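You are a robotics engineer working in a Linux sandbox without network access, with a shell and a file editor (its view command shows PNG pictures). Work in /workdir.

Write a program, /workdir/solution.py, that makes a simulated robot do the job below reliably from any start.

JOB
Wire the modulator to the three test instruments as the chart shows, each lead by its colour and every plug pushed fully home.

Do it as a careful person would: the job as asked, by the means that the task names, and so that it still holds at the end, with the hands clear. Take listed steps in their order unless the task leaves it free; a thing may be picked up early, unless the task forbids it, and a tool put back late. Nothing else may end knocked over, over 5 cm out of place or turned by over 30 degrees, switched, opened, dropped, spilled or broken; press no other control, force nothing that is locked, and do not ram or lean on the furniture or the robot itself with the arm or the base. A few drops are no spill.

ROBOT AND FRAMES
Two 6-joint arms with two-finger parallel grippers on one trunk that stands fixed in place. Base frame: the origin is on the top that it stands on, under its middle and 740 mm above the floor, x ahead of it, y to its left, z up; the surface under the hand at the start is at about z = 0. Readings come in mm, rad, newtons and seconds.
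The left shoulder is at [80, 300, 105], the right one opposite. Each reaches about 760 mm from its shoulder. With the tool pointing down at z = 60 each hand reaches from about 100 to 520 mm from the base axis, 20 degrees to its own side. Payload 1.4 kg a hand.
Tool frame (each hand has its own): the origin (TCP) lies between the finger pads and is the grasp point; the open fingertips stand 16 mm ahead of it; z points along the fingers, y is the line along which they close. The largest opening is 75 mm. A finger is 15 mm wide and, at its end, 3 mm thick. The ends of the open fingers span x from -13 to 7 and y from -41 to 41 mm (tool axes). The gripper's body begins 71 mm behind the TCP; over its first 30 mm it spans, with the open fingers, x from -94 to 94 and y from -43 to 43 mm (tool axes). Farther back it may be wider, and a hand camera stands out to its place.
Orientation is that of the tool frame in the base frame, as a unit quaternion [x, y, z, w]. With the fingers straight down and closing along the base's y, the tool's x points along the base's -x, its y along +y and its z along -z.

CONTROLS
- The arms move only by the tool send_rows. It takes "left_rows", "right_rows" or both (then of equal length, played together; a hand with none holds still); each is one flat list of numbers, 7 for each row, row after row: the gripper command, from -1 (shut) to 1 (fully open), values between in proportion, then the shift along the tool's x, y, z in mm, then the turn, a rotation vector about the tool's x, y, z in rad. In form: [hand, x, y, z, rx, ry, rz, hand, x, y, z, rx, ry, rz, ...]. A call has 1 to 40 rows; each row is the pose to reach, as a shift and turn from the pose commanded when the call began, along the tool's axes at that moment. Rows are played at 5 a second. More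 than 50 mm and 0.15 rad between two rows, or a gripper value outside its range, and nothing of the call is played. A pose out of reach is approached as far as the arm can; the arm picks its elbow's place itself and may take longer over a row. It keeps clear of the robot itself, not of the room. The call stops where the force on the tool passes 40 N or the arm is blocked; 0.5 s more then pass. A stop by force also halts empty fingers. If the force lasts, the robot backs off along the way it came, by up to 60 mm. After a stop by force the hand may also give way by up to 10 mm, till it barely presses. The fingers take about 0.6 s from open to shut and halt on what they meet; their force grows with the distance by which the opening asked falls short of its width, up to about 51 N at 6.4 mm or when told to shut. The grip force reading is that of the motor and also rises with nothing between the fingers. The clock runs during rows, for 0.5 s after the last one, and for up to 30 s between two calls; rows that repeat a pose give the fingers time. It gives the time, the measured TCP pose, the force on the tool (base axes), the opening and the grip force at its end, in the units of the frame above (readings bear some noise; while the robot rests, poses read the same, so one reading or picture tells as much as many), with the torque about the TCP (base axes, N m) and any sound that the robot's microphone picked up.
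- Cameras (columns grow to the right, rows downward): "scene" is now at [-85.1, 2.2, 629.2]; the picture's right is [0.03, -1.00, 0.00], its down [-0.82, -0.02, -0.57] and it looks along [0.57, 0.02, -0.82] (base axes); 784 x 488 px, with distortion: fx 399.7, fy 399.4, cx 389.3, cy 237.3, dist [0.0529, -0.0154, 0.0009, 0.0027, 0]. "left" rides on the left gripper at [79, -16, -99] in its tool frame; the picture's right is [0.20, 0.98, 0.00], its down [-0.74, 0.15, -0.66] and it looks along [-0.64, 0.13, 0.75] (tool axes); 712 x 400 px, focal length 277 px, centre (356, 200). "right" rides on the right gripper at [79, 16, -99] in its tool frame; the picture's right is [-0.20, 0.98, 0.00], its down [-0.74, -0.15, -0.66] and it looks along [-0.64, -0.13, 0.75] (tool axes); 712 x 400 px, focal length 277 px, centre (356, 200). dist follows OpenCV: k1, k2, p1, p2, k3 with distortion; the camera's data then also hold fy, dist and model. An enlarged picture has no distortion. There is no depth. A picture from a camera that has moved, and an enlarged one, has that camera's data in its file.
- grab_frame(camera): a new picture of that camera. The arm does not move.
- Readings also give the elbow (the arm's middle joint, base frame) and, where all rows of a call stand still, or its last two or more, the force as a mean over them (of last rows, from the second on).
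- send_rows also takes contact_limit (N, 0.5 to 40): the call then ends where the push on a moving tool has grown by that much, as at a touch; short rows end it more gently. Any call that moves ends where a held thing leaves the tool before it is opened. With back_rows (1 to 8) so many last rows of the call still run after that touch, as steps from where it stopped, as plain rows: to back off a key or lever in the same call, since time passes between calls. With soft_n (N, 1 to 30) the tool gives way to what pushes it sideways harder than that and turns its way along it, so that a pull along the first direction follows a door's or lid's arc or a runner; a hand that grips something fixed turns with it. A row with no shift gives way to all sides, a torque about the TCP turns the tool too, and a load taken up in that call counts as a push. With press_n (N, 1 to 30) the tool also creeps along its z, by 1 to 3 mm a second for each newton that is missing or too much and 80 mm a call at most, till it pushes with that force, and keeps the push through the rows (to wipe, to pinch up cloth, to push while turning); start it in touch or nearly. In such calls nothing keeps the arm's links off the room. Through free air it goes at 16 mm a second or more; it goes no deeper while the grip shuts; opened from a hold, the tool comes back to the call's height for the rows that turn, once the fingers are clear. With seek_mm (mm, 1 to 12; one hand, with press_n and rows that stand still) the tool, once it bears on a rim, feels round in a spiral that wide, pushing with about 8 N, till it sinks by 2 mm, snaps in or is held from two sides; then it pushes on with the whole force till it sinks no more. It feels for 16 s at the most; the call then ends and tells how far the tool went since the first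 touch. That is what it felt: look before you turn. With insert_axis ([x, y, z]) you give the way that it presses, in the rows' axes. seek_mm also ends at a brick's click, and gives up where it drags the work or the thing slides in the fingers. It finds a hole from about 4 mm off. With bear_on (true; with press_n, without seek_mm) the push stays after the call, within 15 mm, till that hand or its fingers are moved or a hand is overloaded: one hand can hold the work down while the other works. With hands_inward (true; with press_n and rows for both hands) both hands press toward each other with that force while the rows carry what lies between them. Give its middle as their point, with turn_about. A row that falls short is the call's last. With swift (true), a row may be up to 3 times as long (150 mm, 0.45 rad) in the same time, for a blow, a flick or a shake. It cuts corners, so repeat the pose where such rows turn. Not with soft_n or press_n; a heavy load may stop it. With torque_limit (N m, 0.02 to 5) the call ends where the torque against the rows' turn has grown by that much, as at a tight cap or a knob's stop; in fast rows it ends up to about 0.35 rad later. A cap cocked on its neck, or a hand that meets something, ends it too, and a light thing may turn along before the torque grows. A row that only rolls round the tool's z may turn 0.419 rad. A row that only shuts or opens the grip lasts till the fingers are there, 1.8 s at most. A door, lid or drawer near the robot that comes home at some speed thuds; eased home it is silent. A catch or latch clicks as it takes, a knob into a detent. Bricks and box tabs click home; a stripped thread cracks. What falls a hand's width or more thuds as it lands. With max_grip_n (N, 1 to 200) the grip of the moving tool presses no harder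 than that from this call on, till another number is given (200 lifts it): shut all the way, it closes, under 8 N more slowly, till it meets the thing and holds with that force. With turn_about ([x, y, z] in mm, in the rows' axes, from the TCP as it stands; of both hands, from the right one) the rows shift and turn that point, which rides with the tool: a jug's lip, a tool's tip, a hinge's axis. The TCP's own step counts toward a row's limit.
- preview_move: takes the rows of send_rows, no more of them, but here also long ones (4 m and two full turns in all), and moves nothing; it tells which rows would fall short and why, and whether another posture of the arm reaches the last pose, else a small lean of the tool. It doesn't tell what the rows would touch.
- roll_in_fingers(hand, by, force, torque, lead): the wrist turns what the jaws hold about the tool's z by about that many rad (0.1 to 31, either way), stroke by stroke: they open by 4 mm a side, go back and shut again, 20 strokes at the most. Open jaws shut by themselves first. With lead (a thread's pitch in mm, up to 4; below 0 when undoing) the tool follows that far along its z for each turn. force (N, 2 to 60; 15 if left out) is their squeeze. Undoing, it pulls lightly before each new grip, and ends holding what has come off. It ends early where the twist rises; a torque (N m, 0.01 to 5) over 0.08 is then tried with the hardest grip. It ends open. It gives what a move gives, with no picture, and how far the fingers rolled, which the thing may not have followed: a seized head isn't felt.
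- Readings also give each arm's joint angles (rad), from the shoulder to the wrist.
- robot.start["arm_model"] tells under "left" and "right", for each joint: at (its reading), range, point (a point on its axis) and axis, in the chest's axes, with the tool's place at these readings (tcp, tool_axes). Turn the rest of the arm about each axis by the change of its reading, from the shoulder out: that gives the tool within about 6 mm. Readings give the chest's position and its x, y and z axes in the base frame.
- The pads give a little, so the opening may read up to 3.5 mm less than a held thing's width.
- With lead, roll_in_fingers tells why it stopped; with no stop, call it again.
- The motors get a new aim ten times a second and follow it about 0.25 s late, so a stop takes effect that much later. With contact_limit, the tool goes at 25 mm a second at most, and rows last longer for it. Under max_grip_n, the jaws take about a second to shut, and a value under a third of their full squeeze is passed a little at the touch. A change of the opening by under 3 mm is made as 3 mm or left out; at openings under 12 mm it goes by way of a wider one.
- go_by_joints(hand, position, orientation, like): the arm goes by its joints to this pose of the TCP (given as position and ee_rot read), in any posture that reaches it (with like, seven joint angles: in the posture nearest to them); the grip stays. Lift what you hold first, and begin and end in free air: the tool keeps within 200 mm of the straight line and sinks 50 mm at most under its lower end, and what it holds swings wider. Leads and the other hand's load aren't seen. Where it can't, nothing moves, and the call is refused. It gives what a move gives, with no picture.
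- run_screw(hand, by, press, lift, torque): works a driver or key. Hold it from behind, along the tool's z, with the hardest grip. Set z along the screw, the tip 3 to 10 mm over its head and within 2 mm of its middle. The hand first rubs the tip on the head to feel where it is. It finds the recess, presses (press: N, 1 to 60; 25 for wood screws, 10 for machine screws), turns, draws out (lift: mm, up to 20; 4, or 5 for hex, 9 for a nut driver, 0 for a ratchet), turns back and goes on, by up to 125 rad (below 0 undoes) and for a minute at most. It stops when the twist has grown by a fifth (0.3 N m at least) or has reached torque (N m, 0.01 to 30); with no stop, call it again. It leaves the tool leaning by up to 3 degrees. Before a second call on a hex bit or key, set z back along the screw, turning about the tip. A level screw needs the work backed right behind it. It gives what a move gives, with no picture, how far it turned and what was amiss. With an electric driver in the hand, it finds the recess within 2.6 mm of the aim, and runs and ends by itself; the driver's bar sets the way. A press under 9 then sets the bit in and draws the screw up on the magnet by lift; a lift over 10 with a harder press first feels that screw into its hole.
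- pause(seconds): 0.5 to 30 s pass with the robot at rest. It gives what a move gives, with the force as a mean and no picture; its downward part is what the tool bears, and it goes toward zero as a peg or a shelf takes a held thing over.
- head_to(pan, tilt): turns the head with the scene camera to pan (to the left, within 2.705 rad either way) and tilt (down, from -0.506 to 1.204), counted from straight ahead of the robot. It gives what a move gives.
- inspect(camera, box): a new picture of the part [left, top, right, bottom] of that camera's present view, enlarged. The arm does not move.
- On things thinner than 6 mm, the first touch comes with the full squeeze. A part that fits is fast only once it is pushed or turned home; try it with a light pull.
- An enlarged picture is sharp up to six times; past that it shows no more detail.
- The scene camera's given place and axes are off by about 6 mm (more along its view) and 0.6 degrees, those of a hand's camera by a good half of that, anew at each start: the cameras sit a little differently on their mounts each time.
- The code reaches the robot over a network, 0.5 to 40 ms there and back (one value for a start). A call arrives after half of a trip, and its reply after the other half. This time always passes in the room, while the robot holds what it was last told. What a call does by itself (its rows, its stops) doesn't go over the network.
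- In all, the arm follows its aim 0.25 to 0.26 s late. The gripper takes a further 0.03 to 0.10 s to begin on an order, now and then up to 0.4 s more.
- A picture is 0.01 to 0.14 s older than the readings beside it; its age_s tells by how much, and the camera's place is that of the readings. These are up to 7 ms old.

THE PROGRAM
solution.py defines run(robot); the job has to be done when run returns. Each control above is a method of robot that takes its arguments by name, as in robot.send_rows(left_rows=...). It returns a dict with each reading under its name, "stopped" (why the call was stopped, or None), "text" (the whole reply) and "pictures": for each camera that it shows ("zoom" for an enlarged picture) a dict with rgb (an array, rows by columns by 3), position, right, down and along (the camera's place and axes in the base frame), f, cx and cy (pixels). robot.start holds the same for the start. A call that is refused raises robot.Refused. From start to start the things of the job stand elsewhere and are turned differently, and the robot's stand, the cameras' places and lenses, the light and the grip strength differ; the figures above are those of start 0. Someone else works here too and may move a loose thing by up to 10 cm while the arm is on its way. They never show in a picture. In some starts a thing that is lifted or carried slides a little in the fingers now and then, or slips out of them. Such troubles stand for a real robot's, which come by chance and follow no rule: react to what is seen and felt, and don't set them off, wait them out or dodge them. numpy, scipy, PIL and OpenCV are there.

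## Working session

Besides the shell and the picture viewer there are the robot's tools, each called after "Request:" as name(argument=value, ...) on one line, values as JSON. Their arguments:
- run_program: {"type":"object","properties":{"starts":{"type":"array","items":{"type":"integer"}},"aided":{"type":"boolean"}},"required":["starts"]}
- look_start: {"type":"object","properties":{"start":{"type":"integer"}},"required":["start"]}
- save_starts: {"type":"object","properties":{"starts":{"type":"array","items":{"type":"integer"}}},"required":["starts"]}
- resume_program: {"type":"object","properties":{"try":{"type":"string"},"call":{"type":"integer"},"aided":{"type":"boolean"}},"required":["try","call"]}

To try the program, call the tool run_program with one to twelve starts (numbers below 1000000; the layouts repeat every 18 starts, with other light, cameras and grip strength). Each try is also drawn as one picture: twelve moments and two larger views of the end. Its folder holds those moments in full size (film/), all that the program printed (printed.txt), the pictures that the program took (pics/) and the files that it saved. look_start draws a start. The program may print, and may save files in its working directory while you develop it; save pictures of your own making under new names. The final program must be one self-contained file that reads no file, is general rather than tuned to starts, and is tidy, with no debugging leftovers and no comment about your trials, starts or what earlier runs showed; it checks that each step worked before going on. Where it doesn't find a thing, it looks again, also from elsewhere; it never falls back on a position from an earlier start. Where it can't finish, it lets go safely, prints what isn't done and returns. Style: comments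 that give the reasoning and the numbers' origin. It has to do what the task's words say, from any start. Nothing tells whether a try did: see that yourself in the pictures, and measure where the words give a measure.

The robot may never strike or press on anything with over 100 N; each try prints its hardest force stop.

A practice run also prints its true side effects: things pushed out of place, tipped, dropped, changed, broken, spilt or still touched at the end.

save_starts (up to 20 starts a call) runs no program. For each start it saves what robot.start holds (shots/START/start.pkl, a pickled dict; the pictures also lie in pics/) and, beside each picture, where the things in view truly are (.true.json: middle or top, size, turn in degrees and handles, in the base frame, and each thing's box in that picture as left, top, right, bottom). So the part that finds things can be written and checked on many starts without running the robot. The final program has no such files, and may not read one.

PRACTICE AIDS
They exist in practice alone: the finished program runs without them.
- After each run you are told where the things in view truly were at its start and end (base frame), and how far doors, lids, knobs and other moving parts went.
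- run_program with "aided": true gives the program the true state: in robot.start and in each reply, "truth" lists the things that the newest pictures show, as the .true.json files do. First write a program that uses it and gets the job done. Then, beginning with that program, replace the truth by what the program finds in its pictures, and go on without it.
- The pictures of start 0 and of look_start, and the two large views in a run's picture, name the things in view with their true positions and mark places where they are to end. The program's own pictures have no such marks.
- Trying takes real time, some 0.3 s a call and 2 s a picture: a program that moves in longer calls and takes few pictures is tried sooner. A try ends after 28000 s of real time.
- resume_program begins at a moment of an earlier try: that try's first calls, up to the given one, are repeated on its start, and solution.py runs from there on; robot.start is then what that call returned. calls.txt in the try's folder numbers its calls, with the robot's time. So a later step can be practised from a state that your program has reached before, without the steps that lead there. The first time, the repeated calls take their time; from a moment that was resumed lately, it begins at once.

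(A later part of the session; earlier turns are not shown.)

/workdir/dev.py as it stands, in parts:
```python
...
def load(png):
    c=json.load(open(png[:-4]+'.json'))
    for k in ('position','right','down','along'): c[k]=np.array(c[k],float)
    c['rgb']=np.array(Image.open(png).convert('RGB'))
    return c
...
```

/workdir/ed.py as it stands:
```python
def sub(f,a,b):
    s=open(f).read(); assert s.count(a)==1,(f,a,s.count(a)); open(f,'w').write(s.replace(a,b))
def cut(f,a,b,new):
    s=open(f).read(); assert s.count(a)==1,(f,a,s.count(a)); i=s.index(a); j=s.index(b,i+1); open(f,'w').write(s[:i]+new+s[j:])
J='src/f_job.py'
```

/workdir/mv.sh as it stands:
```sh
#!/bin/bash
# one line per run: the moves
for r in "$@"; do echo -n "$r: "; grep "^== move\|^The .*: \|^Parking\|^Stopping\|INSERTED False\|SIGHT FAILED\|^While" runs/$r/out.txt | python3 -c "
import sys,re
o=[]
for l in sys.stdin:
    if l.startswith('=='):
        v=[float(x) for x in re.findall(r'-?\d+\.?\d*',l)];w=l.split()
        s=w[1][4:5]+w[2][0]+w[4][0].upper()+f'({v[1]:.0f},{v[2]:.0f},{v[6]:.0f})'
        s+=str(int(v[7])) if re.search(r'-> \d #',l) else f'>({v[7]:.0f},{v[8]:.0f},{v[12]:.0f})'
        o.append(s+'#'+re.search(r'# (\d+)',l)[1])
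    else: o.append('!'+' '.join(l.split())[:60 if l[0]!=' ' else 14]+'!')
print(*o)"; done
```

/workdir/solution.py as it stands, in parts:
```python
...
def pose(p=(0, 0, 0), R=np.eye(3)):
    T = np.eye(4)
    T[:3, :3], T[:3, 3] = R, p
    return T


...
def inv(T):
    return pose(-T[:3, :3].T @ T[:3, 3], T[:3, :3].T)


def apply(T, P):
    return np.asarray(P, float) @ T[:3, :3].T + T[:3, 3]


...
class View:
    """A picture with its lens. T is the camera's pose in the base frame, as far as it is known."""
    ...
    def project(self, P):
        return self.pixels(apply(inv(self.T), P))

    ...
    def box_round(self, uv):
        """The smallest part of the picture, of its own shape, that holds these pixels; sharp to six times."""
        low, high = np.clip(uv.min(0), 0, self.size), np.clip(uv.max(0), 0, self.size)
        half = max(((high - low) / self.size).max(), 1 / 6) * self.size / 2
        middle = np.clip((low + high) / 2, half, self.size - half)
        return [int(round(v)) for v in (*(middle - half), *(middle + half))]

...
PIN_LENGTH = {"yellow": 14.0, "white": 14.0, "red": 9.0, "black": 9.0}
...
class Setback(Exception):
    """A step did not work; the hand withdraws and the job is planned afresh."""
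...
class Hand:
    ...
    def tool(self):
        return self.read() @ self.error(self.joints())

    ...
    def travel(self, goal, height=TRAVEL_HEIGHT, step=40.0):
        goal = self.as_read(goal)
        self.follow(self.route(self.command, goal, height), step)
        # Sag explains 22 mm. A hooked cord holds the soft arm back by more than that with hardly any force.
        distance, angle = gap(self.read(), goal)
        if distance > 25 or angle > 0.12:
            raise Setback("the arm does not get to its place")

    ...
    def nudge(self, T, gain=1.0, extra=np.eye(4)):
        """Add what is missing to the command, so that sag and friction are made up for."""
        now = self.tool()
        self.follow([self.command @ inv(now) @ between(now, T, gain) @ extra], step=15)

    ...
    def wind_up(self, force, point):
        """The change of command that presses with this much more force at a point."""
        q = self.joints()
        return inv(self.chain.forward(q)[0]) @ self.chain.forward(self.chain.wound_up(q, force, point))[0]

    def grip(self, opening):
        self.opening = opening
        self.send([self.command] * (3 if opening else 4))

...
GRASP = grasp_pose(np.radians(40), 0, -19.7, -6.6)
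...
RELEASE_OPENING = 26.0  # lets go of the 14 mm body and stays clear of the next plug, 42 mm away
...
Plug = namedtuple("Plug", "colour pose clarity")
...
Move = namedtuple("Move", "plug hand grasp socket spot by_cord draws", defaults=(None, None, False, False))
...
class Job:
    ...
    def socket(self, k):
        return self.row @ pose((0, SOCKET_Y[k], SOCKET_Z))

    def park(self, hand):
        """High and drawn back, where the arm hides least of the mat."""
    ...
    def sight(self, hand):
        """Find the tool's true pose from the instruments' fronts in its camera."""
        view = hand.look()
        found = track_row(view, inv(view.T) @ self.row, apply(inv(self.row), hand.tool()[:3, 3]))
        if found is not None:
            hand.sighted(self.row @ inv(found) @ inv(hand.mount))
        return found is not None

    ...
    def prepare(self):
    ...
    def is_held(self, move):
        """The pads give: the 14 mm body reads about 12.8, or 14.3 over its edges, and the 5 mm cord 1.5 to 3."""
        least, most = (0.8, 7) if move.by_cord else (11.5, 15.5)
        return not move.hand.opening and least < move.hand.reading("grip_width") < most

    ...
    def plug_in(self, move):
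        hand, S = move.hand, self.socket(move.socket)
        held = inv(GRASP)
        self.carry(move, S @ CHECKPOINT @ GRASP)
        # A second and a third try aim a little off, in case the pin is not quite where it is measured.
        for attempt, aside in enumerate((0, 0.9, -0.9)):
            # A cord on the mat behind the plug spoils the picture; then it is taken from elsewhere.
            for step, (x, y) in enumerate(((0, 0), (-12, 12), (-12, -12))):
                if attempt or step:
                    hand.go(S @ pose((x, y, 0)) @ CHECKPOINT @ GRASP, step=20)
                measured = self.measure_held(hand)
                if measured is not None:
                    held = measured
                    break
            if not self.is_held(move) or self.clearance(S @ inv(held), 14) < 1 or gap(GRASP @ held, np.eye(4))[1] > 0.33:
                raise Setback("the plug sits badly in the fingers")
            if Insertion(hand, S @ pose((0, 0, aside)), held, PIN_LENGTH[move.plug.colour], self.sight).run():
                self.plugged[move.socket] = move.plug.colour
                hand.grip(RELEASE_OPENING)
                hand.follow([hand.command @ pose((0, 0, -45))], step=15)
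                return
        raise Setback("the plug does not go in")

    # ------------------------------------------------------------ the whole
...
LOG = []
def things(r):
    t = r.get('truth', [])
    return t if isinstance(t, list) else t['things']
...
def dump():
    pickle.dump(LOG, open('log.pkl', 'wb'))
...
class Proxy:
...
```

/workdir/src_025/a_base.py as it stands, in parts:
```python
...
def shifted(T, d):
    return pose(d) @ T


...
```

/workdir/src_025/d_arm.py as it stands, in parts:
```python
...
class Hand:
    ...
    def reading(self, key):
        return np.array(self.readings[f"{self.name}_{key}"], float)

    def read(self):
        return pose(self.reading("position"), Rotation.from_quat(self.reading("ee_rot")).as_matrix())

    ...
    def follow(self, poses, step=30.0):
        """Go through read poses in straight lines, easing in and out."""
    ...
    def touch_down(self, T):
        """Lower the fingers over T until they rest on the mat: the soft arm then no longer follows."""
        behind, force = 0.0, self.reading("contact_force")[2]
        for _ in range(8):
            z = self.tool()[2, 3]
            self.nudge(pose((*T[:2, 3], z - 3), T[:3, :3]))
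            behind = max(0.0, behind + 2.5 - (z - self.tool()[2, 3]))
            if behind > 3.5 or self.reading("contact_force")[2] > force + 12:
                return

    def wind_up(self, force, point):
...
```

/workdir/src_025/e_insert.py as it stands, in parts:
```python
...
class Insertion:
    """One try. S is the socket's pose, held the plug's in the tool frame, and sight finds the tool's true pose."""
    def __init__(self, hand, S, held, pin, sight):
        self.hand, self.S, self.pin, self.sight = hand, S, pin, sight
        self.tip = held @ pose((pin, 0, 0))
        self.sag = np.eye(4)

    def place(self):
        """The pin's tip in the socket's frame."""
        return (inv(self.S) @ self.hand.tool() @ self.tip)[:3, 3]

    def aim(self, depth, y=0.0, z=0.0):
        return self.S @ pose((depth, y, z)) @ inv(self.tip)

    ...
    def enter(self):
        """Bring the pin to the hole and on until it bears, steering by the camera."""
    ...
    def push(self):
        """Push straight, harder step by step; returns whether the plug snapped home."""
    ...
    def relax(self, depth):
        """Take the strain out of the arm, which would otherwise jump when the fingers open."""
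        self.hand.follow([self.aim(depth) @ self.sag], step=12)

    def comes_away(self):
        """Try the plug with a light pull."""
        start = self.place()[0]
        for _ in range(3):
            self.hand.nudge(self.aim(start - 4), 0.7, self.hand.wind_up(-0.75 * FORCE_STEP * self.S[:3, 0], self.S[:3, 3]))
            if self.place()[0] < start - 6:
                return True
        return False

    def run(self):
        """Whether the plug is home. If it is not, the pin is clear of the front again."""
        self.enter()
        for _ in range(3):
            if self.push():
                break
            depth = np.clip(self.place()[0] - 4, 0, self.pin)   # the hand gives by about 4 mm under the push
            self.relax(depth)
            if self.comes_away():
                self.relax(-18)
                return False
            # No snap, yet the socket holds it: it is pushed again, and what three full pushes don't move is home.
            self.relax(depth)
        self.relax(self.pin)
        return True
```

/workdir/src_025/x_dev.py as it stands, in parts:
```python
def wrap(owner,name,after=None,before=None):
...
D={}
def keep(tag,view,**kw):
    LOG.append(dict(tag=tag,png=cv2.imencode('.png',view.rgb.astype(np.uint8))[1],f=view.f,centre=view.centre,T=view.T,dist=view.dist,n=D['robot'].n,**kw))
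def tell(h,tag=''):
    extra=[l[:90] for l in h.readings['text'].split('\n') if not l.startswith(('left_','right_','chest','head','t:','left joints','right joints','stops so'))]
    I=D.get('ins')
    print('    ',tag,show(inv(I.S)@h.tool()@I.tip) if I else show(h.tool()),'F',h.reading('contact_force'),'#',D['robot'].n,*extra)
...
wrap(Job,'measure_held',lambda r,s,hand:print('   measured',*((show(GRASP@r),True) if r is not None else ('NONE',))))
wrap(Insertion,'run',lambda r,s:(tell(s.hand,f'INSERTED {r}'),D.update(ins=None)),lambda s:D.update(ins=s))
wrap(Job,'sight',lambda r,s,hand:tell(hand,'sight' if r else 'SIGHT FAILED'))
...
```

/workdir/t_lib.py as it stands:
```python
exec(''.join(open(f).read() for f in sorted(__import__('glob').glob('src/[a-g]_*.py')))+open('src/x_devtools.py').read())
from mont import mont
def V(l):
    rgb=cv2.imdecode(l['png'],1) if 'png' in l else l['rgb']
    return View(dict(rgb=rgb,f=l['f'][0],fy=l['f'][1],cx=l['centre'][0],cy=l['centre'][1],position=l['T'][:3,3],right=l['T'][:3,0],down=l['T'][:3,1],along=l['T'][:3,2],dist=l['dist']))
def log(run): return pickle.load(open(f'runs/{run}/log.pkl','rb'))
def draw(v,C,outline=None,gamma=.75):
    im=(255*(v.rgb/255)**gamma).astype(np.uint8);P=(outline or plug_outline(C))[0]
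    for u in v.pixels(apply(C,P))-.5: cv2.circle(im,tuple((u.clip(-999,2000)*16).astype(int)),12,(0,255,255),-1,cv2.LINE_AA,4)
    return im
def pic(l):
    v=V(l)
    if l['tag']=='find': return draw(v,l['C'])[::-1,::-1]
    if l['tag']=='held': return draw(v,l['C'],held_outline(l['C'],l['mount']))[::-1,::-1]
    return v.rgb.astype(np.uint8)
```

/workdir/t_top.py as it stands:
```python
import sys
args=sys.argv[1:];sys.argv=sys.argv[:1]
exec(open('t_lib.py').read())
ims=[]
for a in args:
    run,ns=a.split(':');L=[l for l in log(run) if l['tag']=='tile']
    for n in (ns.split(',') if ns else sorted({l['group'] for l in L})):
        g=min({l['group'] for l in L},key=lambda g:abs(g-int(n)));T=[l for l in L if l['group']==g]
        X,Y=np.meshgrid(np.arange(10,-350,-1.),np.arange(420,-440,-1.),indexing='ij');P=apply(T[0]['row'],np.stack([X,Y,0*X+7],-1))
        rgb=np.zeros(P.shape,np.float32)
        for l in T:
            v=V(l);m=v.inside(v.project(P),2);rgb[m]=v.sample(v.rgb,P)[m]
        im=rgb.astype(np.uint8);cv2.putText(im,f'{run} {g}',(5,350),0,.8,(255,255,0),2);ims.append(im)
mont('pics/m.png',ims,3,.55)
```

```bash
cd /workdir; ./mv.sh 026_start9 026_start4 026_start3 026_start13 026_start14 026_start15 026_start16 026_start17; grep -n "stopped\|heard" runs/026_start9/replies.txt | grep -v "snap" | cut -c1-420 | head
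```

```text
026_start9: TrR(252,-164,-68)>(209,-442,-80)#71 TbR(183,-226,-70)>(189,-442,-71)#109 yL(316,162,61)0#123 CwR(89,-100,98)>(209,-282,123)#209 !The white cord: stopped in row 1 (right hand): the force on ! rR(265,29,74)4#222 CwR(129,181,87)>(190,-2,108)#304 !The white cord: it has slipped! wL(186,134,92)>(250,293,54)#334 wL(258,292,52)1#349 wL(110,-145,-98)2#387 yL(265,-130,-74)3#432 CbR(93,-16,114)>(190,-62,152)#495 bR(161,-39,152)5#510 rL(214,-314,-80)7#549 CbR(159,-230,-80)>(270,-82,-123)#616 !The black cord: stopped in row 1 (right hand): the force on ! CbL(154,-201,-85)>(210,-2,-105)#658 bL(185,-128,-89)>(289,-182,-36)#688 bR(290,-180,-38)8#702
026_start4: TrR(344,-349,-78)>(308,-484,-80)#59 TbR(222,-217,-74)>(208,-483,-76)#91 yL(363,259,71)0#106 wL(182,312,63)>(231,252,54)#171 wL(234,258,54)1#189 wL(111,-156,-95)2#225 rR(359,-19,77)4#265 yL(350,-169,-65)3#299 bR(257,-16,68)5#333 rR(296,-358,-81)7#369 bR(210,-403,-79)8#406
026_start3: TbR(250,-290,-65)>(288,-519,-64)#59 TrR(385,-271,-49)>(328,-519,-82)#76 yR(397,102,72)3#90 wR(394,-214,-60)2#129 wL(305,233,118)>(209,-28,-126)#173 wL(219,-24,-90)1#187 yR(392,-360,-75)>(288,-254,-90)#235 yL(304,-275,-42)0#249 rR(360,-52,75)4#289 bR(214,-50,71)5#330 bR(277,-468,-74)8#366 rR(323,-439,-71)7#402
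026_start13: TrR(349,-221,-72)>(356,-449,-71)#63 TbR(250,-115,-71)>(216,-428,-78)#95 yL(364,318,75)0#110 wL(226,250,67)>(299,261,54)#166 wL(303,260,52)1#181 wL(216,-151,-90)2#221 yL(401,-142,-68)3#259 rR(331,39,85)4#308 bR(266,37,70)5#342 bR(220,-365,-88)8#378 rR(346,-350,-67)7#413
026_start14: CrR(385,-125,92)>(218,-390,58)#47 wL(353,261,71)1#63 TyR(379,-339,-73)>(358,-490,-76)#114 yR(372,-22,74)3#128 wL(366,-197,-52)2#178 yR(355,-356,-78)>(238,-280,-90)#255 yL(223,-302,-88)0#269 TrR(311,-383,-66)>(358,-490,-60)#318 bL(255,-163,-62)5#332 rR(359,-481,-72)7#368 bR(209,297,72)8#401 rR(350,-12,84)>(278,-30,108)#456 rR(280,-28,92)4#471
026_start15: TrR(288,-254,-65)>(303,-492,-69)#62 TbR(233,-206,-63)>(263,-491,-68)#96 wR(187,164,67)2#110 yR(220,89,75)3#167 CwL(164,-206,-111)>(210,-70,-108)#222 !The white cord: it has slipped! wL(131,-196,-117)1#236 yR(352,-336,-55)>(186,-280,-73)#284 yR(175,-306,-121)>(167,-229,-91)#372 CyR(296,-130,-84)>(250,-11,-77)#402 TrR(293,-413,-73)>(303,-472,-63)#424 yL(208,-252,-91)0#438 rR(294,-424,-69)7#480 bR(263,-49,85)5#514 rR(227,42,108)4#549 bR(254,-429,-74)8#583
026_start16: TrR(322,-370,-80)>(292,-522,-81)#62 TbR(274,-304,-64)>(272,-522,-72)#94 yL(284,-243,-95)3#115 wL(326,215,60)1#160 wL(216,-228,-114)2#194 TbR(275,-473,-78)>(252,-542,-81)#241 yR(253,207,105)>(313,193,36)#266 yL(316,205,66)0#280 !The yellow plug: the plug sits badly in the fingers! yL(318,215,61)0#296 !SIGHT FAILED [! !SIGHT FAILED [! bR(329,-88,73)5#334 !The black plug: the plug is not where it was seen! rR(373,-68,67)4#341 bR(337,-78,62)5#375 !The black plug: the fingers did not close on it alone! bR(254,-528,-80)8#390 rR(306,-435,-78)7#423 CbR(242,-170,33)>(212,-182,27)#464 bR(312,-85,15)5#478
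026_start17: TrR(387,-287,-67)>(373,-488,-74)#49 TbR(272,-260,-62)>(313,-488,-63)#81 wL(330,252,63)1#96 wL(223,-202,-90)2#138 yL(294,-188,-66)3#176 yL(241,293,74)0#214 rR(375,-18,74)4#255 bR(237,-23,84)5#289 rR(363,-390,-64)7#324 bR(303,-411,-72)8#357
216:#216 send_rows {'right_rows': (4, [-1.0, 0.0, 0.0, 0.0, 0.0, 0.0, 0.0])} :: t: 170.7 | right_position: [91.4, -111.5, 17.4] | right_ee_rot: [0.745, -0.665, -0.039, -0.031] | right_contact_force: [0.4, 1.0, 1.7] | right_mean force: [-1.02, -0.4, 20.51] | right_moment: [-0.02, 0.0, 0.02] | right_grip_width: 25.5 | right_grasp_force: 0.0 | right_joint angles: [1.435, -0.147, 0.0, 2.388, 0.806, 1.539, -0.248] | stops
624:#624 send_rows {'right_rows': (4, [-1.0, 0.0, 0.0, 0.0, 0.0, 0.0, 0.0])} :: t: 575.3 | right_position: [154.3, -237.1, 16.5] | right_ee_rot: [0.753, -0.654, -0.063, -0.028] | right_contact_force: [-1.6, 0.5, 5.9] | right_mean force: [-2.3, 3.03, 24.0] | right_moment: [-0.02, 0.07, -0.01] | right_grip_width: 23.6 | right_grasp_force: 0.0 | right_joint angles: [0.716, -0.536, 0.0, 2.632, 1.009, 1.436, -0.993] | sto
```

```bash
cd /workdir && sed -n '209,218p;616,626p' runs/026_start9/replies.txt | sed 's/right_joint angles[^|]*|//; s/right_moment[^|]*|//; s/right_ee_rot[^|]*|//; s/right_//g' | cut -c1-520; grep -h "touched" runs/02[3-6]*/out.txt | cut -c1-120
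```

```text
#209 preview_move {'rows': (19, [-0.31, 351.03, 44.88, 83.83, -1.43, 0.48, -2.02])} :: every row is in reach
#210 send_rows {'rows': (22, [-0.04, 407.35, 169.98, -70.56, -1.11, 0.65, -1.7])} :: t: 164.9 | position: [92.4, -110.4, 49.0] |  contact_force: [-0.3, 0.4, 1.0] |  grip_width: 35.7 | grasp_force: 0.0 | joint angles: [1.424, -0.192, 0.0, 2.292, 0.944, 1.532, -0.246]
#211 send_rows {'rows': (4, [-0.04, 2.44, 2.02, 22.38, -0.01, -0.0, -0.01])} :: t: 166.2 | position: [88.9, -110.2, 26.5] |  contact_force: [0.7, -1.2, 0.8] |  grip_width: 35.7 | grasp_force: 0.0 | joint angles: [1.438, -0.161, 0.0, 2.358, 0.846, 1.529, -0.244]
#212 send_rows {'rows': (2, [-0.04, 0.65, -1.58, 2.94, -0.0, -0.0, 0.0])} :: t: 167.2 | position: [90.1, -110.4, 24.1] |  contact_force: [0.5, -0.6, 1.9] |  grip_width: 35.7 | grasp_force: 0.0 | joint angles: [1.431, -0.155, 0.0, 2.365, 0.838, 1.529, -0.246]
#213 send_rows {'rows': (2, [-0.04, 0.31, -0.33, 2.99, 0.0, -0.0, 0.0])} :: t: 168.1 | position: [90.4, -110.9, 21.0] |  contact_force: [-0.5, 0.1, 1.7] |  grip_width: 35.7 | grasp_force: 0.1 | joint angles: [1.429, -0.152, 0.0, 2.377, 0.822, 1.529, -0.246]
#214 send_rows {'rows': (2, [-0.04, -0.17, -0.06, 3.06, -0.0, -0.0, -0.0])} :: t: 169.0 | position: [90.9, -111.2, 19.8] |  contact_force: [-1.6, 1.2, 10.5] |  grip_width: 35.7 | grasp_force: 0.1 | joint angles: [1.424, -0.152, 0.0, 2.382, 0.815, 1.522, -0.246]
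#215 send_rows {'rows': (2, [-0.04, -0.52, 0.46, 3.12, 0.0, 0.0, -0.01])} :: t: 169.9 | position: [89.8, -111.6, 18.5] |  contact_force: [-2.5, -0.7, 22.4] |  grip_width: 35.7 | grasp_force: 0.0 | joint angles: [1.435, -0.143, 0.0, 2.382, 0.813, 1.531, -0.246]
#216 send_rows {'rows': (4, [-1.0, 0.0, 0.0, 0.0, 0.0, 0.0, 0.0])} :: t: 170.7 | position: [91.4, -111.5, 17.4] |  contact_force: [0.4, 1.0, 1.7] | mean force: [-1.02, -0.4, 20.51] |  grip_width: 25.5 | grasp_force: 0.0 |  stops so far: 1, the hardest at 40 N | stopped in row 1 (right hand): the force on the tool passed its limit at 40 N (the readings are from after the stop); the commanded pose is now the measured one
#217 pause {'seconds': 0.5} :: t: 171.8 | left_position: [278.5, 358.5, 374.0] | left_ee_rot: [-0.109, 0.839, 0.066, 0.529] | left_contact_force: [0.3, 0.9, -0.8] | left_mean force: [-0.32, 0.29, -0.28] | left_moment: [0.0, 0.02, -0.03] | left_grip_width: 25.8 | left_grasp_force: 0.1 | left_joint angles: [-0.274, -0.609, 0.0, 1.532, 1.091, 1.552, -0.005] | position: [91.4, -111.5, 17.4] |  contact_force: [0.2, -0.6, 2.9] | mean force: [-0.45, -0.56, 2.71] |  grip_width: 25.5 | grasp_force: 0.1 |  stops so far: 1, t
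#218 send_rows {'rows': (3, [-0.31, 0.0, 0.0, 0.0, 0.0, 0.0, 0.0])} :: t: 172.9 | position: [91.4, -111.5, 17.4] |  contact_force: [-0.2, -0.5, 4.0] | mean force: [-0.37, -0.58, 2.9] |  grip_width: 25.5 | grasp_force: 0.0 |  stops so far: 1, the hardest at 40 N
#616 preview_move {'rows': (19, [-0.31, 354.82, 249.73, 88.43, -0.71, 0.83, -1.1])} :: every row is in reach
#617 send_rows {'rows': (22, [-0.04, 357.02, 66.58, 12.85, -1.17, 0.65, -1.72])} :: t: 568.3 | position: [151.3, -236.3, 48.4] |  contact_force: [0.0, -0.2, 1.9] |  grip_width: 35.7 | grasp_force: 0.0 |  stops so far: 1, the hardest at 40 N
#618 send_rows {'rows': (4, [-0.04, 3.98, -2.77, 21.61, 0.01, -0.01, -0.0])} :: t: 569.6 | position: [153.6, -237.7, 26.1] |  contact_force: [-1.1, 0.8, 1.5] |  grip_width: 35.7 | grasp_force: 0.0 |  stops so far: 1, the hardest at 40 N
#619 send_rows {'rows': (2, [-0.04, -0.54, -0.11, 3.12, 0.0, 0.0, -0.0])} :: t: 570.5 | position: [154.6, -236.9, 23.2] |  contact_force: [0.6, -0.1, 0.4] |  grip_width: 35.7 | grasp_force: 0.0 |  stops so far: 1, the hardest at 40 N
#620 send_rows {'rows': (2, [-0.04, 0.12, 1.04, 3.02, 0.0, 0.0, 0.0])} :: t: 571.5 | position: [152.9, -236.0, 20.1] |  contact_force: [2.5, 0.0, 0.4] |  grip_width: 35.7 | grasp_force: 0.0 |  stops so far: 1, the hardest at 40 N
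#621 send_rows {'rows': (2, [-0.04, 1.5, -0.53, 2.81, -0.0, 0.0, 0.01])} :: t: 572.4 | position: [153.4, -237.3, 17.5] |  contact_force: [-0.2, 1.0, 1.8] |  grip_width: 35.7 | grasp_force: 0.1 |  stops so far: 1, the hardest at 40 N
#622 send_rows {'rows': (2, [-0.04, 0.04, -0.17, 3.03, -0.0, -0.0, -0.0])} :: t: 573.3 | position: [152.5, -237.7, 16.2] |  contact_force: [0.2, 1.1, 13.4] |  grip_width: 35.7 | grasp_force: 0.0 |  stops so far: 1, the hardest at 40 N
#623 send_rows {'rows': (2, [-0.04, -0.17, -1.14, 3.05, 0.0, -0.01, -0.01])} :: t: 574.2 | position: [152.0, -238.2, 15.6] |  contact_force: [-1.2, 3.3, 23.6] |  grip_width: 35.7 | grasp_force: 0.4 |  stops so far: 1, the hardest at 40 N
#624 send_rows {'rows': (4, [-1.0, 0.0, 0.0, 0.0, 0.0, 0.0, 0.0])} :: t: 575.3 | position: [154.3, -237.1, 16.5] |  contact_force: [-1.6, 0.5, 5.9] | mean force: [-2.3, 3.03, 24.0] |  grip_width: 23.6 | grasp_force: 0.0 |  stops so far: 2, the hardest at 40 N | stopped in row 1 (right hand): the force on the tool passed its limit at 40 N (the readings are from after the stop); the commanded pose is now the measured one
#625 pause {'seconds': 0.5} :: t: 576.3 | left_position: [277.0, 359.5, 374.3] | left_ee_rot: [-0.112, 0.84, 0.067, 0.526] | left_contact_force: [-0.3, -0.2, -0.4] | left_mean force: [-0.03, -0.66, -0.21] | left_moment: [0.0, -0.01, 0.03] | left_grip_width: 25.8 | left_grasp_force: 0.0 | left_joint angles: [-0.283, -0.606, 0.0, 1.524, 1.105, 1.55, -0.003] | position: [154.4, -237.1, 16.5] |  contact_force: [-2.0, 1.2, 5.4] | mean force: [-0.72, 0.79, 5.46] |  grip_width: 23.6 | grasp_force: 0.0 |  stops so far: 2, 
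#626 send_rows {'rows': (3, [-0.31, 0.0, 0.0, 0.0, 0.0, 0.0, 0.0])} :: t: 577.5 | position: [155.2, -236.4, 16.3] |  contact_force: [1.8, -0.2, 6.2] | mean force: [0.13, -0.42, 6.19] |  grip_width: 26.2 | grasp_force: 0.0 |  stops so far: 2, the hardest at 40 N
     touched [116.4 162.   19.9] [179.9  28.6 -93.3] F [-0.4 -1.5 11.5] # 159
     touched [ 174.5 -170.1   14. ] [-179.9    8.6  -79. ] F [-0.1  1.4 19.8] # 266
     touched [ 350.6 -263.8   20.8] [-179.1   29.1  113.8] F [-9.6  2.9 13.8] # 103
     touched [ 349.5 -232.7   13.9] [179.9  29.1 103.2] F [-1.4  3.1 17.2] # 119
     touched [129.7 188.   21.1] [-180.    28.7  -94.9] F [-1.9 -2.3 15.6] # 351
     touched [206.   63.9  17.4] [180.    8.5 -97.1] F [-0.3  1.5 10.6] # 562
     touched [202.9  52.8  16.7] [-179.7    8.6  -90.8] F [-1.5  1.  16. ] # 593
     touched [ 349.7 -263.9   18.7] [-179.    29.1  113.5] F [-14.    3.1  16.6] # 52
     touched [248.8 -32.4  15.8] [179.9   8.6  81.3] F [ 1.  -2.1 18.1] # 145
     touched [359.3 112.7  19.3] [ 180.    28.7 -106.3] F [-0.9 -0.3 11.9] # 162
     touched [252.1  69.   17.6] [179.8   8.8 100.5] F [ 2.  -1.5 14.2] # 253
     touched [259.5 345.3  15.4] [ 179.9    8.8 -170.9] F [ 1.3 -0.2 22.7] # 272
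     touched [324.8 -61.2  18.7] [179.9  29.  176.3] F [-4.1  4.  12. ] # 328
     touched [130.9 185.2  22.7] [179.7  28.5 -93.6] F [-2.9 -8.1  9.6] # 493
     touched [118.1 -52.1  17.4] [-180.     9.   103.4] F [ 0.7 -1.9 13.3] # 63
     touched [ 274.  -112.3   14.2] [-179.7   28.6   81.6] F [-3.1  6.3 10. ] # 210
     touched [231.6  -4.4  13.7] [179.9   8.4  56.9] F [-2.1  1.9 15.6] # 263
     touched [234.3  77.3  18. ] [-180.     8.6  -79.5] F [ 1.   0.7 11.2] # 319
     touched [271.3   8.3  18.5] [ 179.9   28.6 -114.3] F [-0.1 -3.1 13.8] # 333
     touched [123.8 142.2  21. ] [179.9  28.4 -98.2] F [-0.6 -9.  14.5] # 453
     touched [249.8 -57.5  15.6] [179.6   8.7  77.7] F [ 0.2 -1.4 15. ] # 481
     touched [ 133.6 -145.1   16.2] [ 179.7    8.6 -155.8] F [-2.5  6.2  6.2] # 507
     touched [127.4 157.1  16.5] [-179.9   28.7  -94.5] F [-0.1 -2.9 17.1] # 80
     touched [ 74.1 145.2  17.6] [179.8   8.2 139.5] F [ 0.4 -0.8 18.8] # 304
     touched [ 273.2 -262.7   15.8] [-179.9    8.6  115.4] F [-1.1 -0.5 16.4] # 430
     touched [274.2 121.   17.2] [-180.     8.8   83.2] F [ 0.9 -1.2 18.3] # 529
     touched [286.3  26.4  19.2] [179.7  29.2 141.4] F [2.9 4.2 4.3] # 553
     touched [242.6 -31.7  16.4] [-179.9    8.4   89.4] F [-2.4  2.9  8.5] # 574
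     touched [259.5  24.2  15.3] [180.    8.4 105.3] F [-0.7 -1.8 17.7] # 593
     touched [292.4 136.1  15.4] [-180.     8.5   87.5] F [-0.3  1.  15.3] # 644
     touched [241.8 146.1  15.8] [-179.9    8.   121.7] F [-1.5  0.8 20.5] # 662
     touched [223.8 170.6  17.5] [179.6  29.1 -53.5] F [-1.9 -6.6  7.9] # 679
     touched [140.8 174.7  17.7] [179.8  28.8 -82.2] F [-1.  -2.1 15.6] # 714
     touched [310.8 -63.8  18. ] [-180.     8.6  104.9] F [ 1.7 -3.  13.4] # 298
     touched [280.4 -26.3  17.7] [-179.9    8.6  116.6] F [ 1.3 -1.2 16.3] # 317
     touched [232.8  16.8  17.8] [-179.8    8.9  135.7] F [ 0.   3.2 15.3] # 359
     touched [140.4 207.2  16.9] [-179.6    8.4   55.4] F [-1.1 -1.8 22. ] # 377
     touched [158.  188.8  21.6] [-180.    29.1  -72.9] F [0.  1.1 9.4] # 396
     touched [169.8 234.8  16.2] [-179.3   28.9  101.1] F [-4.   2.  21.4] # 413
     touched [ 224.4 -220.2   15. ] [-179.9    8.4  -99.4] F [-1.4 -0.1 18. ] # 555
     touched [ 384.7 -127.4   16.1] [179.8   8.6 -88.2] F [-1.6 -0.5 12.5] # 54
     touched [ 166.2 -198.2   17.6] [-179.8   28.6   69.3] F [ 0.4  2.8 11.8] # 229
     touched [ 295.6 -132.3   17.8] [179.6   8.7 -83.9] F [-0.2  1.8 14.2] # 407
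     touched [ 239.3 -171.8   16.1] [-179.9    8.5 -147.1] F [-1.4 -1.7 15.2] # 470
     touched [  88.6 -103.2   16.6] [-179.9    8.2  -82. ] F [-2.5 -0.7 22.4] # 215
     touched [128.5 173.2  17.7] [-179.9   28.7  -93. ] F [-1.3 -6.8  9.1] # 310
     touched [ 96.7 -23.2  15. ] [-179.8   28.7  -66.3] F [ 0.7 -5.9 19.9] # 502
     touched [ 158.2 -234.2   13.9] [179.5   8.3 -79.9] F [-1.2  3.3 23.6] # 623
     touched [ 152.8 -193.    18.3] [-179.8   28.6   95.4] F [-2.1  7.2 11.4] # 664
```

```bash
cd /workdir && python3 t_top.py 026_start9:165,220,262,333,385,430,490,508,545,600,650,686 026_start16:50,112,240,265,295,332,340,374,389,422,462,476
```

```text
(no output)
```

View /workdir/pics/m.png

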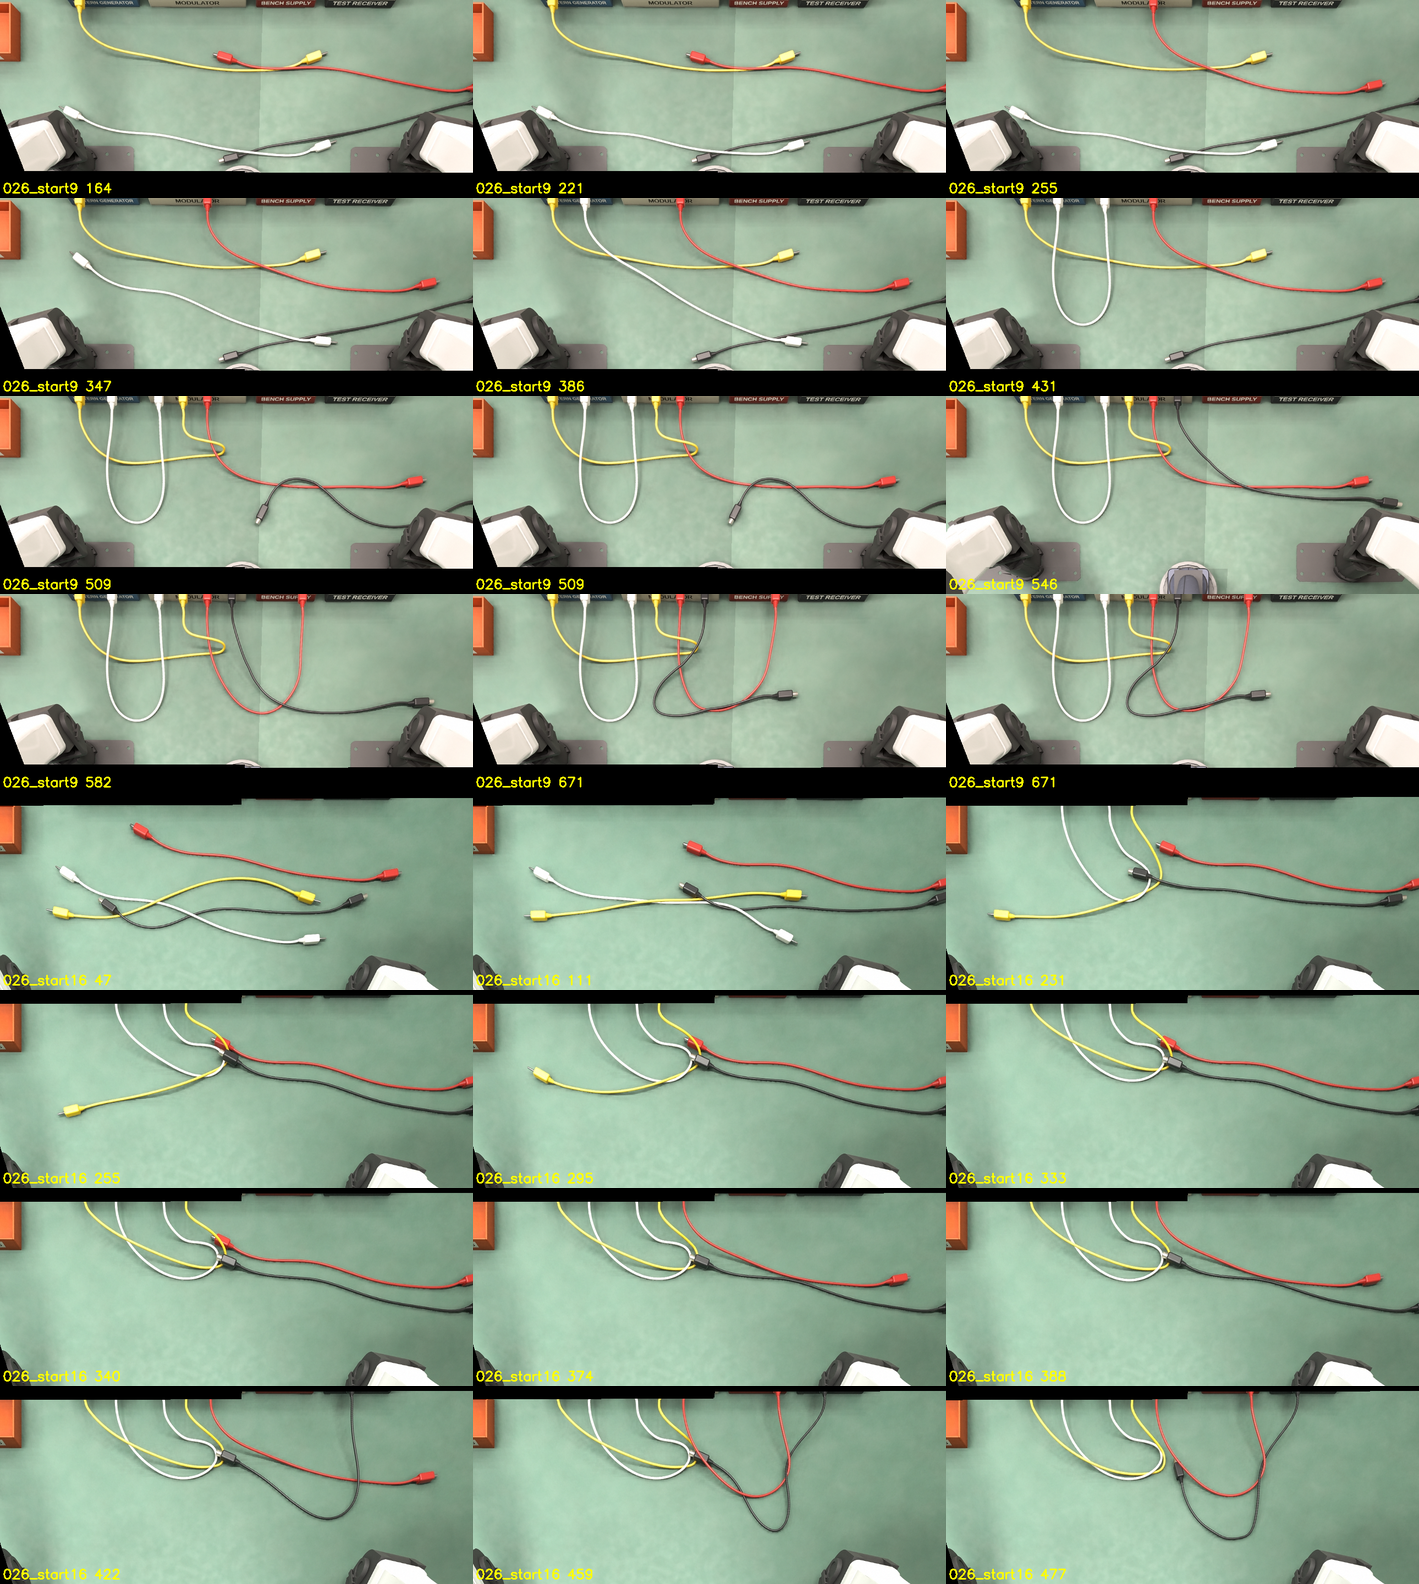

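```bash
cd /workdir && sed -n '/== move yellow.*# 280/,/== move black.*# 334/p' runs/026_start16/out.txt | cut -c1-150 | grep -v "^loose\|cpu"; grep -h -A3 "== moveCORD" runs/026*/out.txt | grep "picked" | cut -c1-100
```

```text
== move yellow 0.95 left [315.9 205.4   7. ] [ 0.   0.  65.6] -> 0 # 280 t 282.6
   find [4.7 5.9 0.2] [-1.7 -3.3 -1.3] 0.73 # 282
   find [-0.9  0.8 -0.2] [1.5 1.1 0.2] 0.76 # 284
   picked [ 3.8  7.  -0.5] [ 0.   0.  -1.1] 12.7 [-3.1  1.1  3.6]
   held [0.9 0.1 0.7] [ -0.9 -16.7   0.2] 0.48 # 289
   measured [-1.9 -0.   4.8] [  0.  -20.2   0. ] True
The yellow plug: the plug sits badly in the fingers
     open [304.4 200.4  22.4] [ 179.1   41.  -116.1] F [-1.2 -2.  15.8] # 291
== move yellow 0.93 left [318.1 214.8   7. ] [ 0.  0. 61.] -> 0 # 296 t 313.5
   find [1.5 6.8 3.7] [  0.5 -12.4   1.8] 0.8 # 298
   find [-0.4  0.9  0.2] [-0.1  2.1  0.2] 0.78 # 300
   picked [1.2 7.2 1.2] [0.  0.  2.1] 12.7 [ 1.1 -2.2  1.2]
   held [-1.3  0.1  2.2] [ -0.4 -10.2   0.2] 0.62 # 305
   measured [-1.3  0.1  2.2] [  0.  -10.2   0. ] True
     sight [-18.1  -2.9   0.4] [-0.8  0.2  0.1] F [-3.3  0.6 -1.6] # 307
     sight [-9.2 -1.7  1.3] [-0.3 -0.2  0.1] F [-3.4  0.3 -0.5] # 309
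     sight [-6.4  1.2  0.3] [ 0.2 -0.  -0. ] F [-2.8  0.4 -1. ] # 311
     SIGHT FAILED [-5.9  1.4 -1.2] [0.3 0.1 0. ] F [-2.8  0.5 -0.8] # 313
     SIGHT FAILED [-3.4 -0.3  0.4] [ 0.2 -0.2 -0. ] F [-3.8  1.2 -0.9] # 315
     sight [ 0.  -0.7  1.1] [0.  0.1 0. ] F [-3.6  0.  -0.8] # 317
     sight [2.3 0.6 0.1] [-0.   0.3 -0.1] F [-1.3 -0.4  0.3] # 319
     sight [ 2.9  0.  -0.2] [-0.1  0.5 -0.1] F [-1.6 -0.9  3.1] # 321
     sight [ 3.   0.1 -0.3] [-0.1  0.6 -0.1] F [-2.1 -2.   5.6] # 323
     push [ 3.   0.1 -0.3] [-0.1  0.6 -0.1] F [-2.1 -2.   5.6] # 323
     push [5.7 0.2 0.3] [-0.2 -0.2  0.2] F [-3.7 -0.8  2.8] # 324
     push [10.7  0.2  1.3] [ 0.  -0.9  0.4] F [-9.9  2.6 -3.9] # 325
     push [12.9  0.3  1.5] [ 0.2  0.1 -0.1] F [-15.3   0.8  -1.4] # 326
     pushed True [18.   0.2  2.3] [-0.3 -0.7  0. ] F [-11.3  -0.1   1.1] # 327 heard: snap
     INSERTED True [14.1 -1.1  0. ] [-0.3  0.3 -0.3] F [ 2.6 -0.7  0.6] # 328
     open [436.2 178.2  53.1] [-179.6   29.5  179.7] F [ 2.6 -0.7  0.6] # 328
== move black 0.49 right [329.4 -87.7   7. ] [ 0.   0.  73.4] -> 5 # 334 t 366.7
   picked [0. 0. 0.] [0. 0. 0.] 2.2 [-1.2  1.4 16.3]
   picked [-0. -0.  0.] [0. 0. 0.] 1.1 [ 2.2 -0.5 10.3]
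   picked [0. 0. 0.] [0. 0. 0.] 2.5 [-5.5  1.3 15.6]
   picked [-0.  0.  0.] [0. 0. 0.] 2.6 [-0.9  0.8 18.1]
   picked [0. 0. 0.] [0. 0. 0.] 1.1 [-0.4 -0.2 10.1]
   picked [ 0. -0.  0.] [0. 0. 0.] 2.3 [ 0.  -6.5 19. ]
   picked [ 0. -0.  0.] [0. 0. 0.] 1.9 [-1.4  7.3 10.3]
```

```bash
cd /workdir && cat > /tmp/e3.py <<'E'
exec(open('ed.py').read())
sub('src/d_arm.py','''            if behind > 3.5 or self.reading("contact_force")[2] > force + 12:
                return
''','''            push = self.reading("contact_force")[2] - force
            if behind > 3.5 or push > 12:
                # Shutting fingers add up to 20 N, so the push is eased first; it grows by about 4 N a millimetre.
                self.follow([shifted(self.command, (0, 0, max(0, push - 10) / 4))])
                return
''')
E
python3 /tmp/e3.py; ./mv.sh 024_start12 024_start9; grep -c . runs/024_start12/calls.txt; grep -n "pop" runs/024_start12/replies.txt runs/024_start9/replies.txt | cut -c1-60; python3 t_top.py 024_start12:480,520,560,600,640,680 024_start9:500,600,700
```

```text
024_start12: CwL(119,-55,-77)>(292,203,-105)#57 wL(238,270,155)>(232,199,107)#82 wL(234,200,154)>(231,124,89)#107 wR(215,146,134)1#123 rR(290,-218,-54)7#163 CyL(274,-120,-99)>(232,204,-84)#202 rR(196,199,83)4#218 CwL(231,-7,-123)>(212,205,-90)#256 wL(231,40,-80)2#271 CyR(234,80,100)>(283,-252,98)#313 CyR(276,15,66)>(227,-76,62)#328 yL(268,-29,28)0#342 yL(182,-103,-111)3#380 CbR(125,150,82)>(248,-41,118)#448 CbL(250,-60,-102)>(250,64,-93)#474 !The black cord: the arm does not get to its place! CbL(136,-145,24)>(293,238,-108)#501 bL(177,132,-114)5#516 bL(261,40,-39)>(208,-0,35)#589 bL(207,-2,14)>(167,-49,35)#629 bR(168,-54,21)8#643
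024_start9: CwR(128,165,85)>(249,-52,108)#73 wR(232,98,96)>(230,168,18)#112 wL(244,199,60)>(250,293,54)#154 bL(181,-226,-77)5#185 CbL(76,143,139)>(269,-87,138)#299 bR(200,-24,157)>(170,44,126)#346 bR(172,43,134)8#360 CyR(275,-264,-64)>(229,-192,-58)#424 rL(306,289,67)4#439 rL(252,-164,-68)7#472 !The red plug: out of reach! CyL(274,118,83)>(230,53,61)#523 CyL(290,24,141)>(269,-52,92)#547 !The yellow cord: stopped in row 3 (left hand): the force on ! CwL(243,-35,-91)>(270,158,-97)#568 CwL(260,21,-75)>(190,88,-53)#586 yL(315,167,50)0#602 CyL(293,134,-92)>(190,298,-72)#638 CyL(244,144,-58)>(190,298,-70)#656 !The yellow cord: stopped in row 1 (left hand): the force on ! CyR(221,176,-53)>(190,228,-60)#672 CwR(139,182,98)>(269,-157,105)#707 yL(290,83,-20)>(190,44,-36)#736 bL(314,16,147)>(250,93,72)#753 bL(241,93,138)>(190,168,108)#790 bR(188,96,157)8#805 !The black plug: there is no room for the fingers! bR(188,96,157)8#812 !The black plug: there is no room for the fingers! bL(188,96,155)>(190,168,108)#845 !Stopping dev cap!
675
runs/024_start9/replies.txt:557:#557 send_rows {'left_rows':
```

View /workdir/pics/m.png

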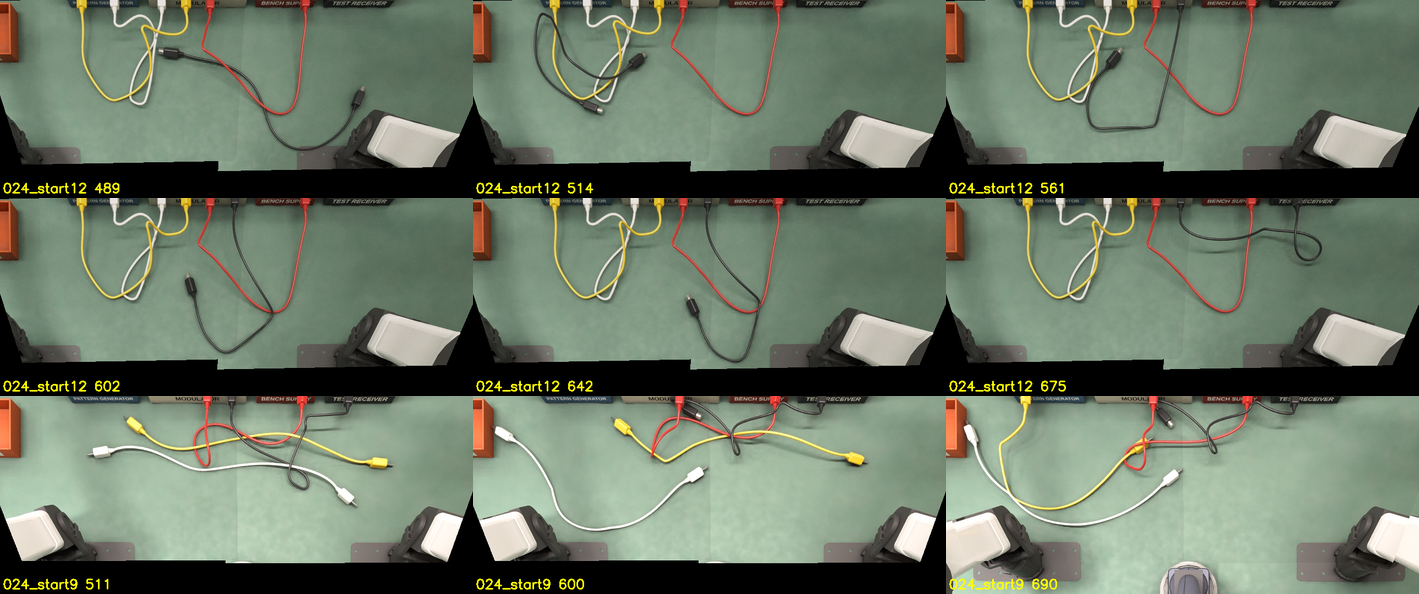

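```bash
cd /workdir && cat > /tmp/e4.py <<'E'
exec(open('ed.py').read())
I='src/e_insert.py'
sub(I,'''        self.sag = np.eye(4)
''','''        self.sag = inv(hand.tool()) @ hand.command
''')
cut(I,'    def run(self):','        for _ in range(3):\n            if self.push','''    def drive_home(self):
        """Whether the plug is home. If it is not, the pin is clear of the front again."""
''')
sub(J,'''            if Insertion(hand, S @ pose((0, 0, aside)), held, PIN_LENGTH[move.plug.colour], self.sight).run():
                self.plugged[move.socket] = move.plug.colour
                hand.grip(RELEASE_OPENING)
                hand.follow([hand.command @ pose((0, 0, -45))], step=15)
                return
        raise Setback("the plug does not go in")
''','''            insertion = Insertion(hand, S @ pose((0, 0, aside)), held, PIN_LENGTH[move.plug.colour], self.sight)
            insertion.enter()
            if insertion.drive_home():
                return self.leave_plugged(move)
        raise Setback("the plug does not go in")

    def leave_plugged(self, move):
        self.plugged[move.socket] = move.plug.colour
        move.hand.grip(RELEASE_OPENING)
        move.hand.follow([move.hand.command @ pose((0, 0, -45))], step=15)

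    def take_in_socket(self, move):
        hand, G = move.hand, move.plug.pose @ GRASP
        hand.opening = RELEASE_OPENING
        hand.travel(G @ pose((0, 0, -45)))
        for back in (45, 20, 6, 0):
            self.sight(hand)
            hand.nudge(G @ pose((0, 0, -back)))
        hand.grip(0.0)
        if not self.is_held(move):
            hand.grip(RELEASE_OPENING)
            raise Setback("the fingers did not close on it alone")

    def press_again(self, move):
        """Push home a plug that its cord has drawn a little way out."""
        self.take_in_socket(move)
        hand = move.hand
        insertion = Insertion(hand, self.socket(move.socket), inv(hand.tool()) @ move.plug.pose, PIN_LENGTH[move.plug.colour], self.sight)
        insertion.push()
        insertion.relax(insertion.pin)
        self.leave_plugged(move)
''')
X='src/x_dev.py'
sub(X,"wrap(Insertion,'run',lambda r,s:(tell(s.hand,f'INSERTED {r}'),D.update(ins=None)),lambda s:D.update(ins=s))","wrap(Insertion,'drive_home',lambda r,s:(tell(s.hand,f'INSERTED {r}'),D.update(ins=None)))\nwrap(Insertion,'__init__',lambda r,s,*a:D.update(ins=s))")
E
python3 /tmp/e4.py; cat build.sh; cat > src/x_exp7.py <<'E'
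def run(robot):
    import sys;out=sys.stdout;sys.stdout=open('out.txt','w',1)
    robot=D['robot']=Proxy(robot);job=D['job']=Job(robot);D['cap']=5
    def zooms(tag):
        for k,c in job.plugged.items():
            box=job.scene.box_round(job.scene.project(apply(job.socket(k),[(-10,0,0)])))
            r=robot.inspect(camera='scene',box=box);v=View(r['pictures']['zoom'])
            tr=[t for t in things(r) if t['name']==c+' plug']
            p=job.socket(k)[:3,3];t=min(tr,key=lambda t:np.linalg.norm(np.array(t['middle'])-p))
            keep('seat',v,row=job.row,k=k,colour=c,truth=t['middle'],stage=tag);print(tag,k,c,t['middle'])
    try:
        for h in job.hands: h.opening=26.
        job.prepare()
        job.plugged={k:c for c,ks in job.wiring.items() for k in ks}
        zooms('a')
        rng=np.random.default_rng(int(robot.start['t']))
        for k in rng.permutation(list(job.plugged))[:5]:
            k=int(k);h=job.serves[k][-1 if k>3 else 0];m=Move(Plug(job.plugged[k],job.socket(k),1),h,GRASP,socket=k);D.update(hand=h,colour=m.plug.colour,ins=None)
            print('== pull',k,h.name)
            try:
                job.take_in_socket(m);S=job.socket(k)
                I=Insertion(h,S,inv(h.tool())@S,PIN_LENGTH[m.plug.colour],job.sight);x0=I.place()[0];want=rng.uniform(3,6)
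                for i in range(14):
                    h.nudge(I.aim(I.place()[0]),0.7,h.wind_up(-2*S[:3,0],S[:3,3]))
                    if I.place()[0]<x0-want: break
                I.relax(max(I.place()[0]+2,x0-5));job.leave_plugged(m)
            except Setback as e: print('SETBACK',e);h.grip(26.)
            job.park(h)
        zooms('b')
        for l in [l for l in LOG if l['tag']=='seat' and l['stage']=='b']:
            k=l['k'];a=[q for q in LOG if q['tag']=='seat' and q['stage']=='a' and q['k']==k][0];d=a['truth'][0]-l['truth'][0]
            if .4<d<9 and l['truth'][2]>30:
                h=job.serves[k][-1 if k>3 else 0];D.update(hand=h,ins=None);print('== press',k,d)
                try: job.press_again(Move(Plug(job.plugged[k],job.socket(k)@pose((-d,0,0)),1),h,GRASP,socket=k))
                except Setback as e: print('SETBACK',e);h.grip(26.)
                job.park(h)
        zooms('c')
    except Exception:
        import traceback;open('crash.txt','w').write(traceback.format_exc());print('CRASH')
    finally: dump();sys.stdout=out
E
./build.sh x_dev && cat src/x_exp7.py >> solution.py; python3 -c "
import json;print(json.load(open(__import__('glob').glob('shots/3/pics/*scene*true.json')[0]))if 0 else open(__import__('glob').glob('shots/3/**/*scene*true.json',recursive=True)[0]).read()[:400])"
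```

```text
#!/bin/bash
cat src/[a-g]_*.py src/x_devtools.py src/$1.py > solution.py
{"time_s": 0.0, "things": [{"name": "yellow lead", "centre": [386.0, -128.0, 3.0], "corners": [[398.0, 83.0, 7.0], [395.0, -340.0, 7.0], [395.0, -340.0, 7.0], [398.0, 83.0, 7.0]], "top_z": 7.0, "box": [351, 301, 518, 311]}, {"name": "yellow plug", "centre": [406.0, 106.0, 7.0], "size": [14.0, 14.0, 51.0], "yaw": -20.0, "tilt": 90, "foot_top_z": [0.0, 14.0], "box": [333, 297, 351, 306]}, {"name": "
```

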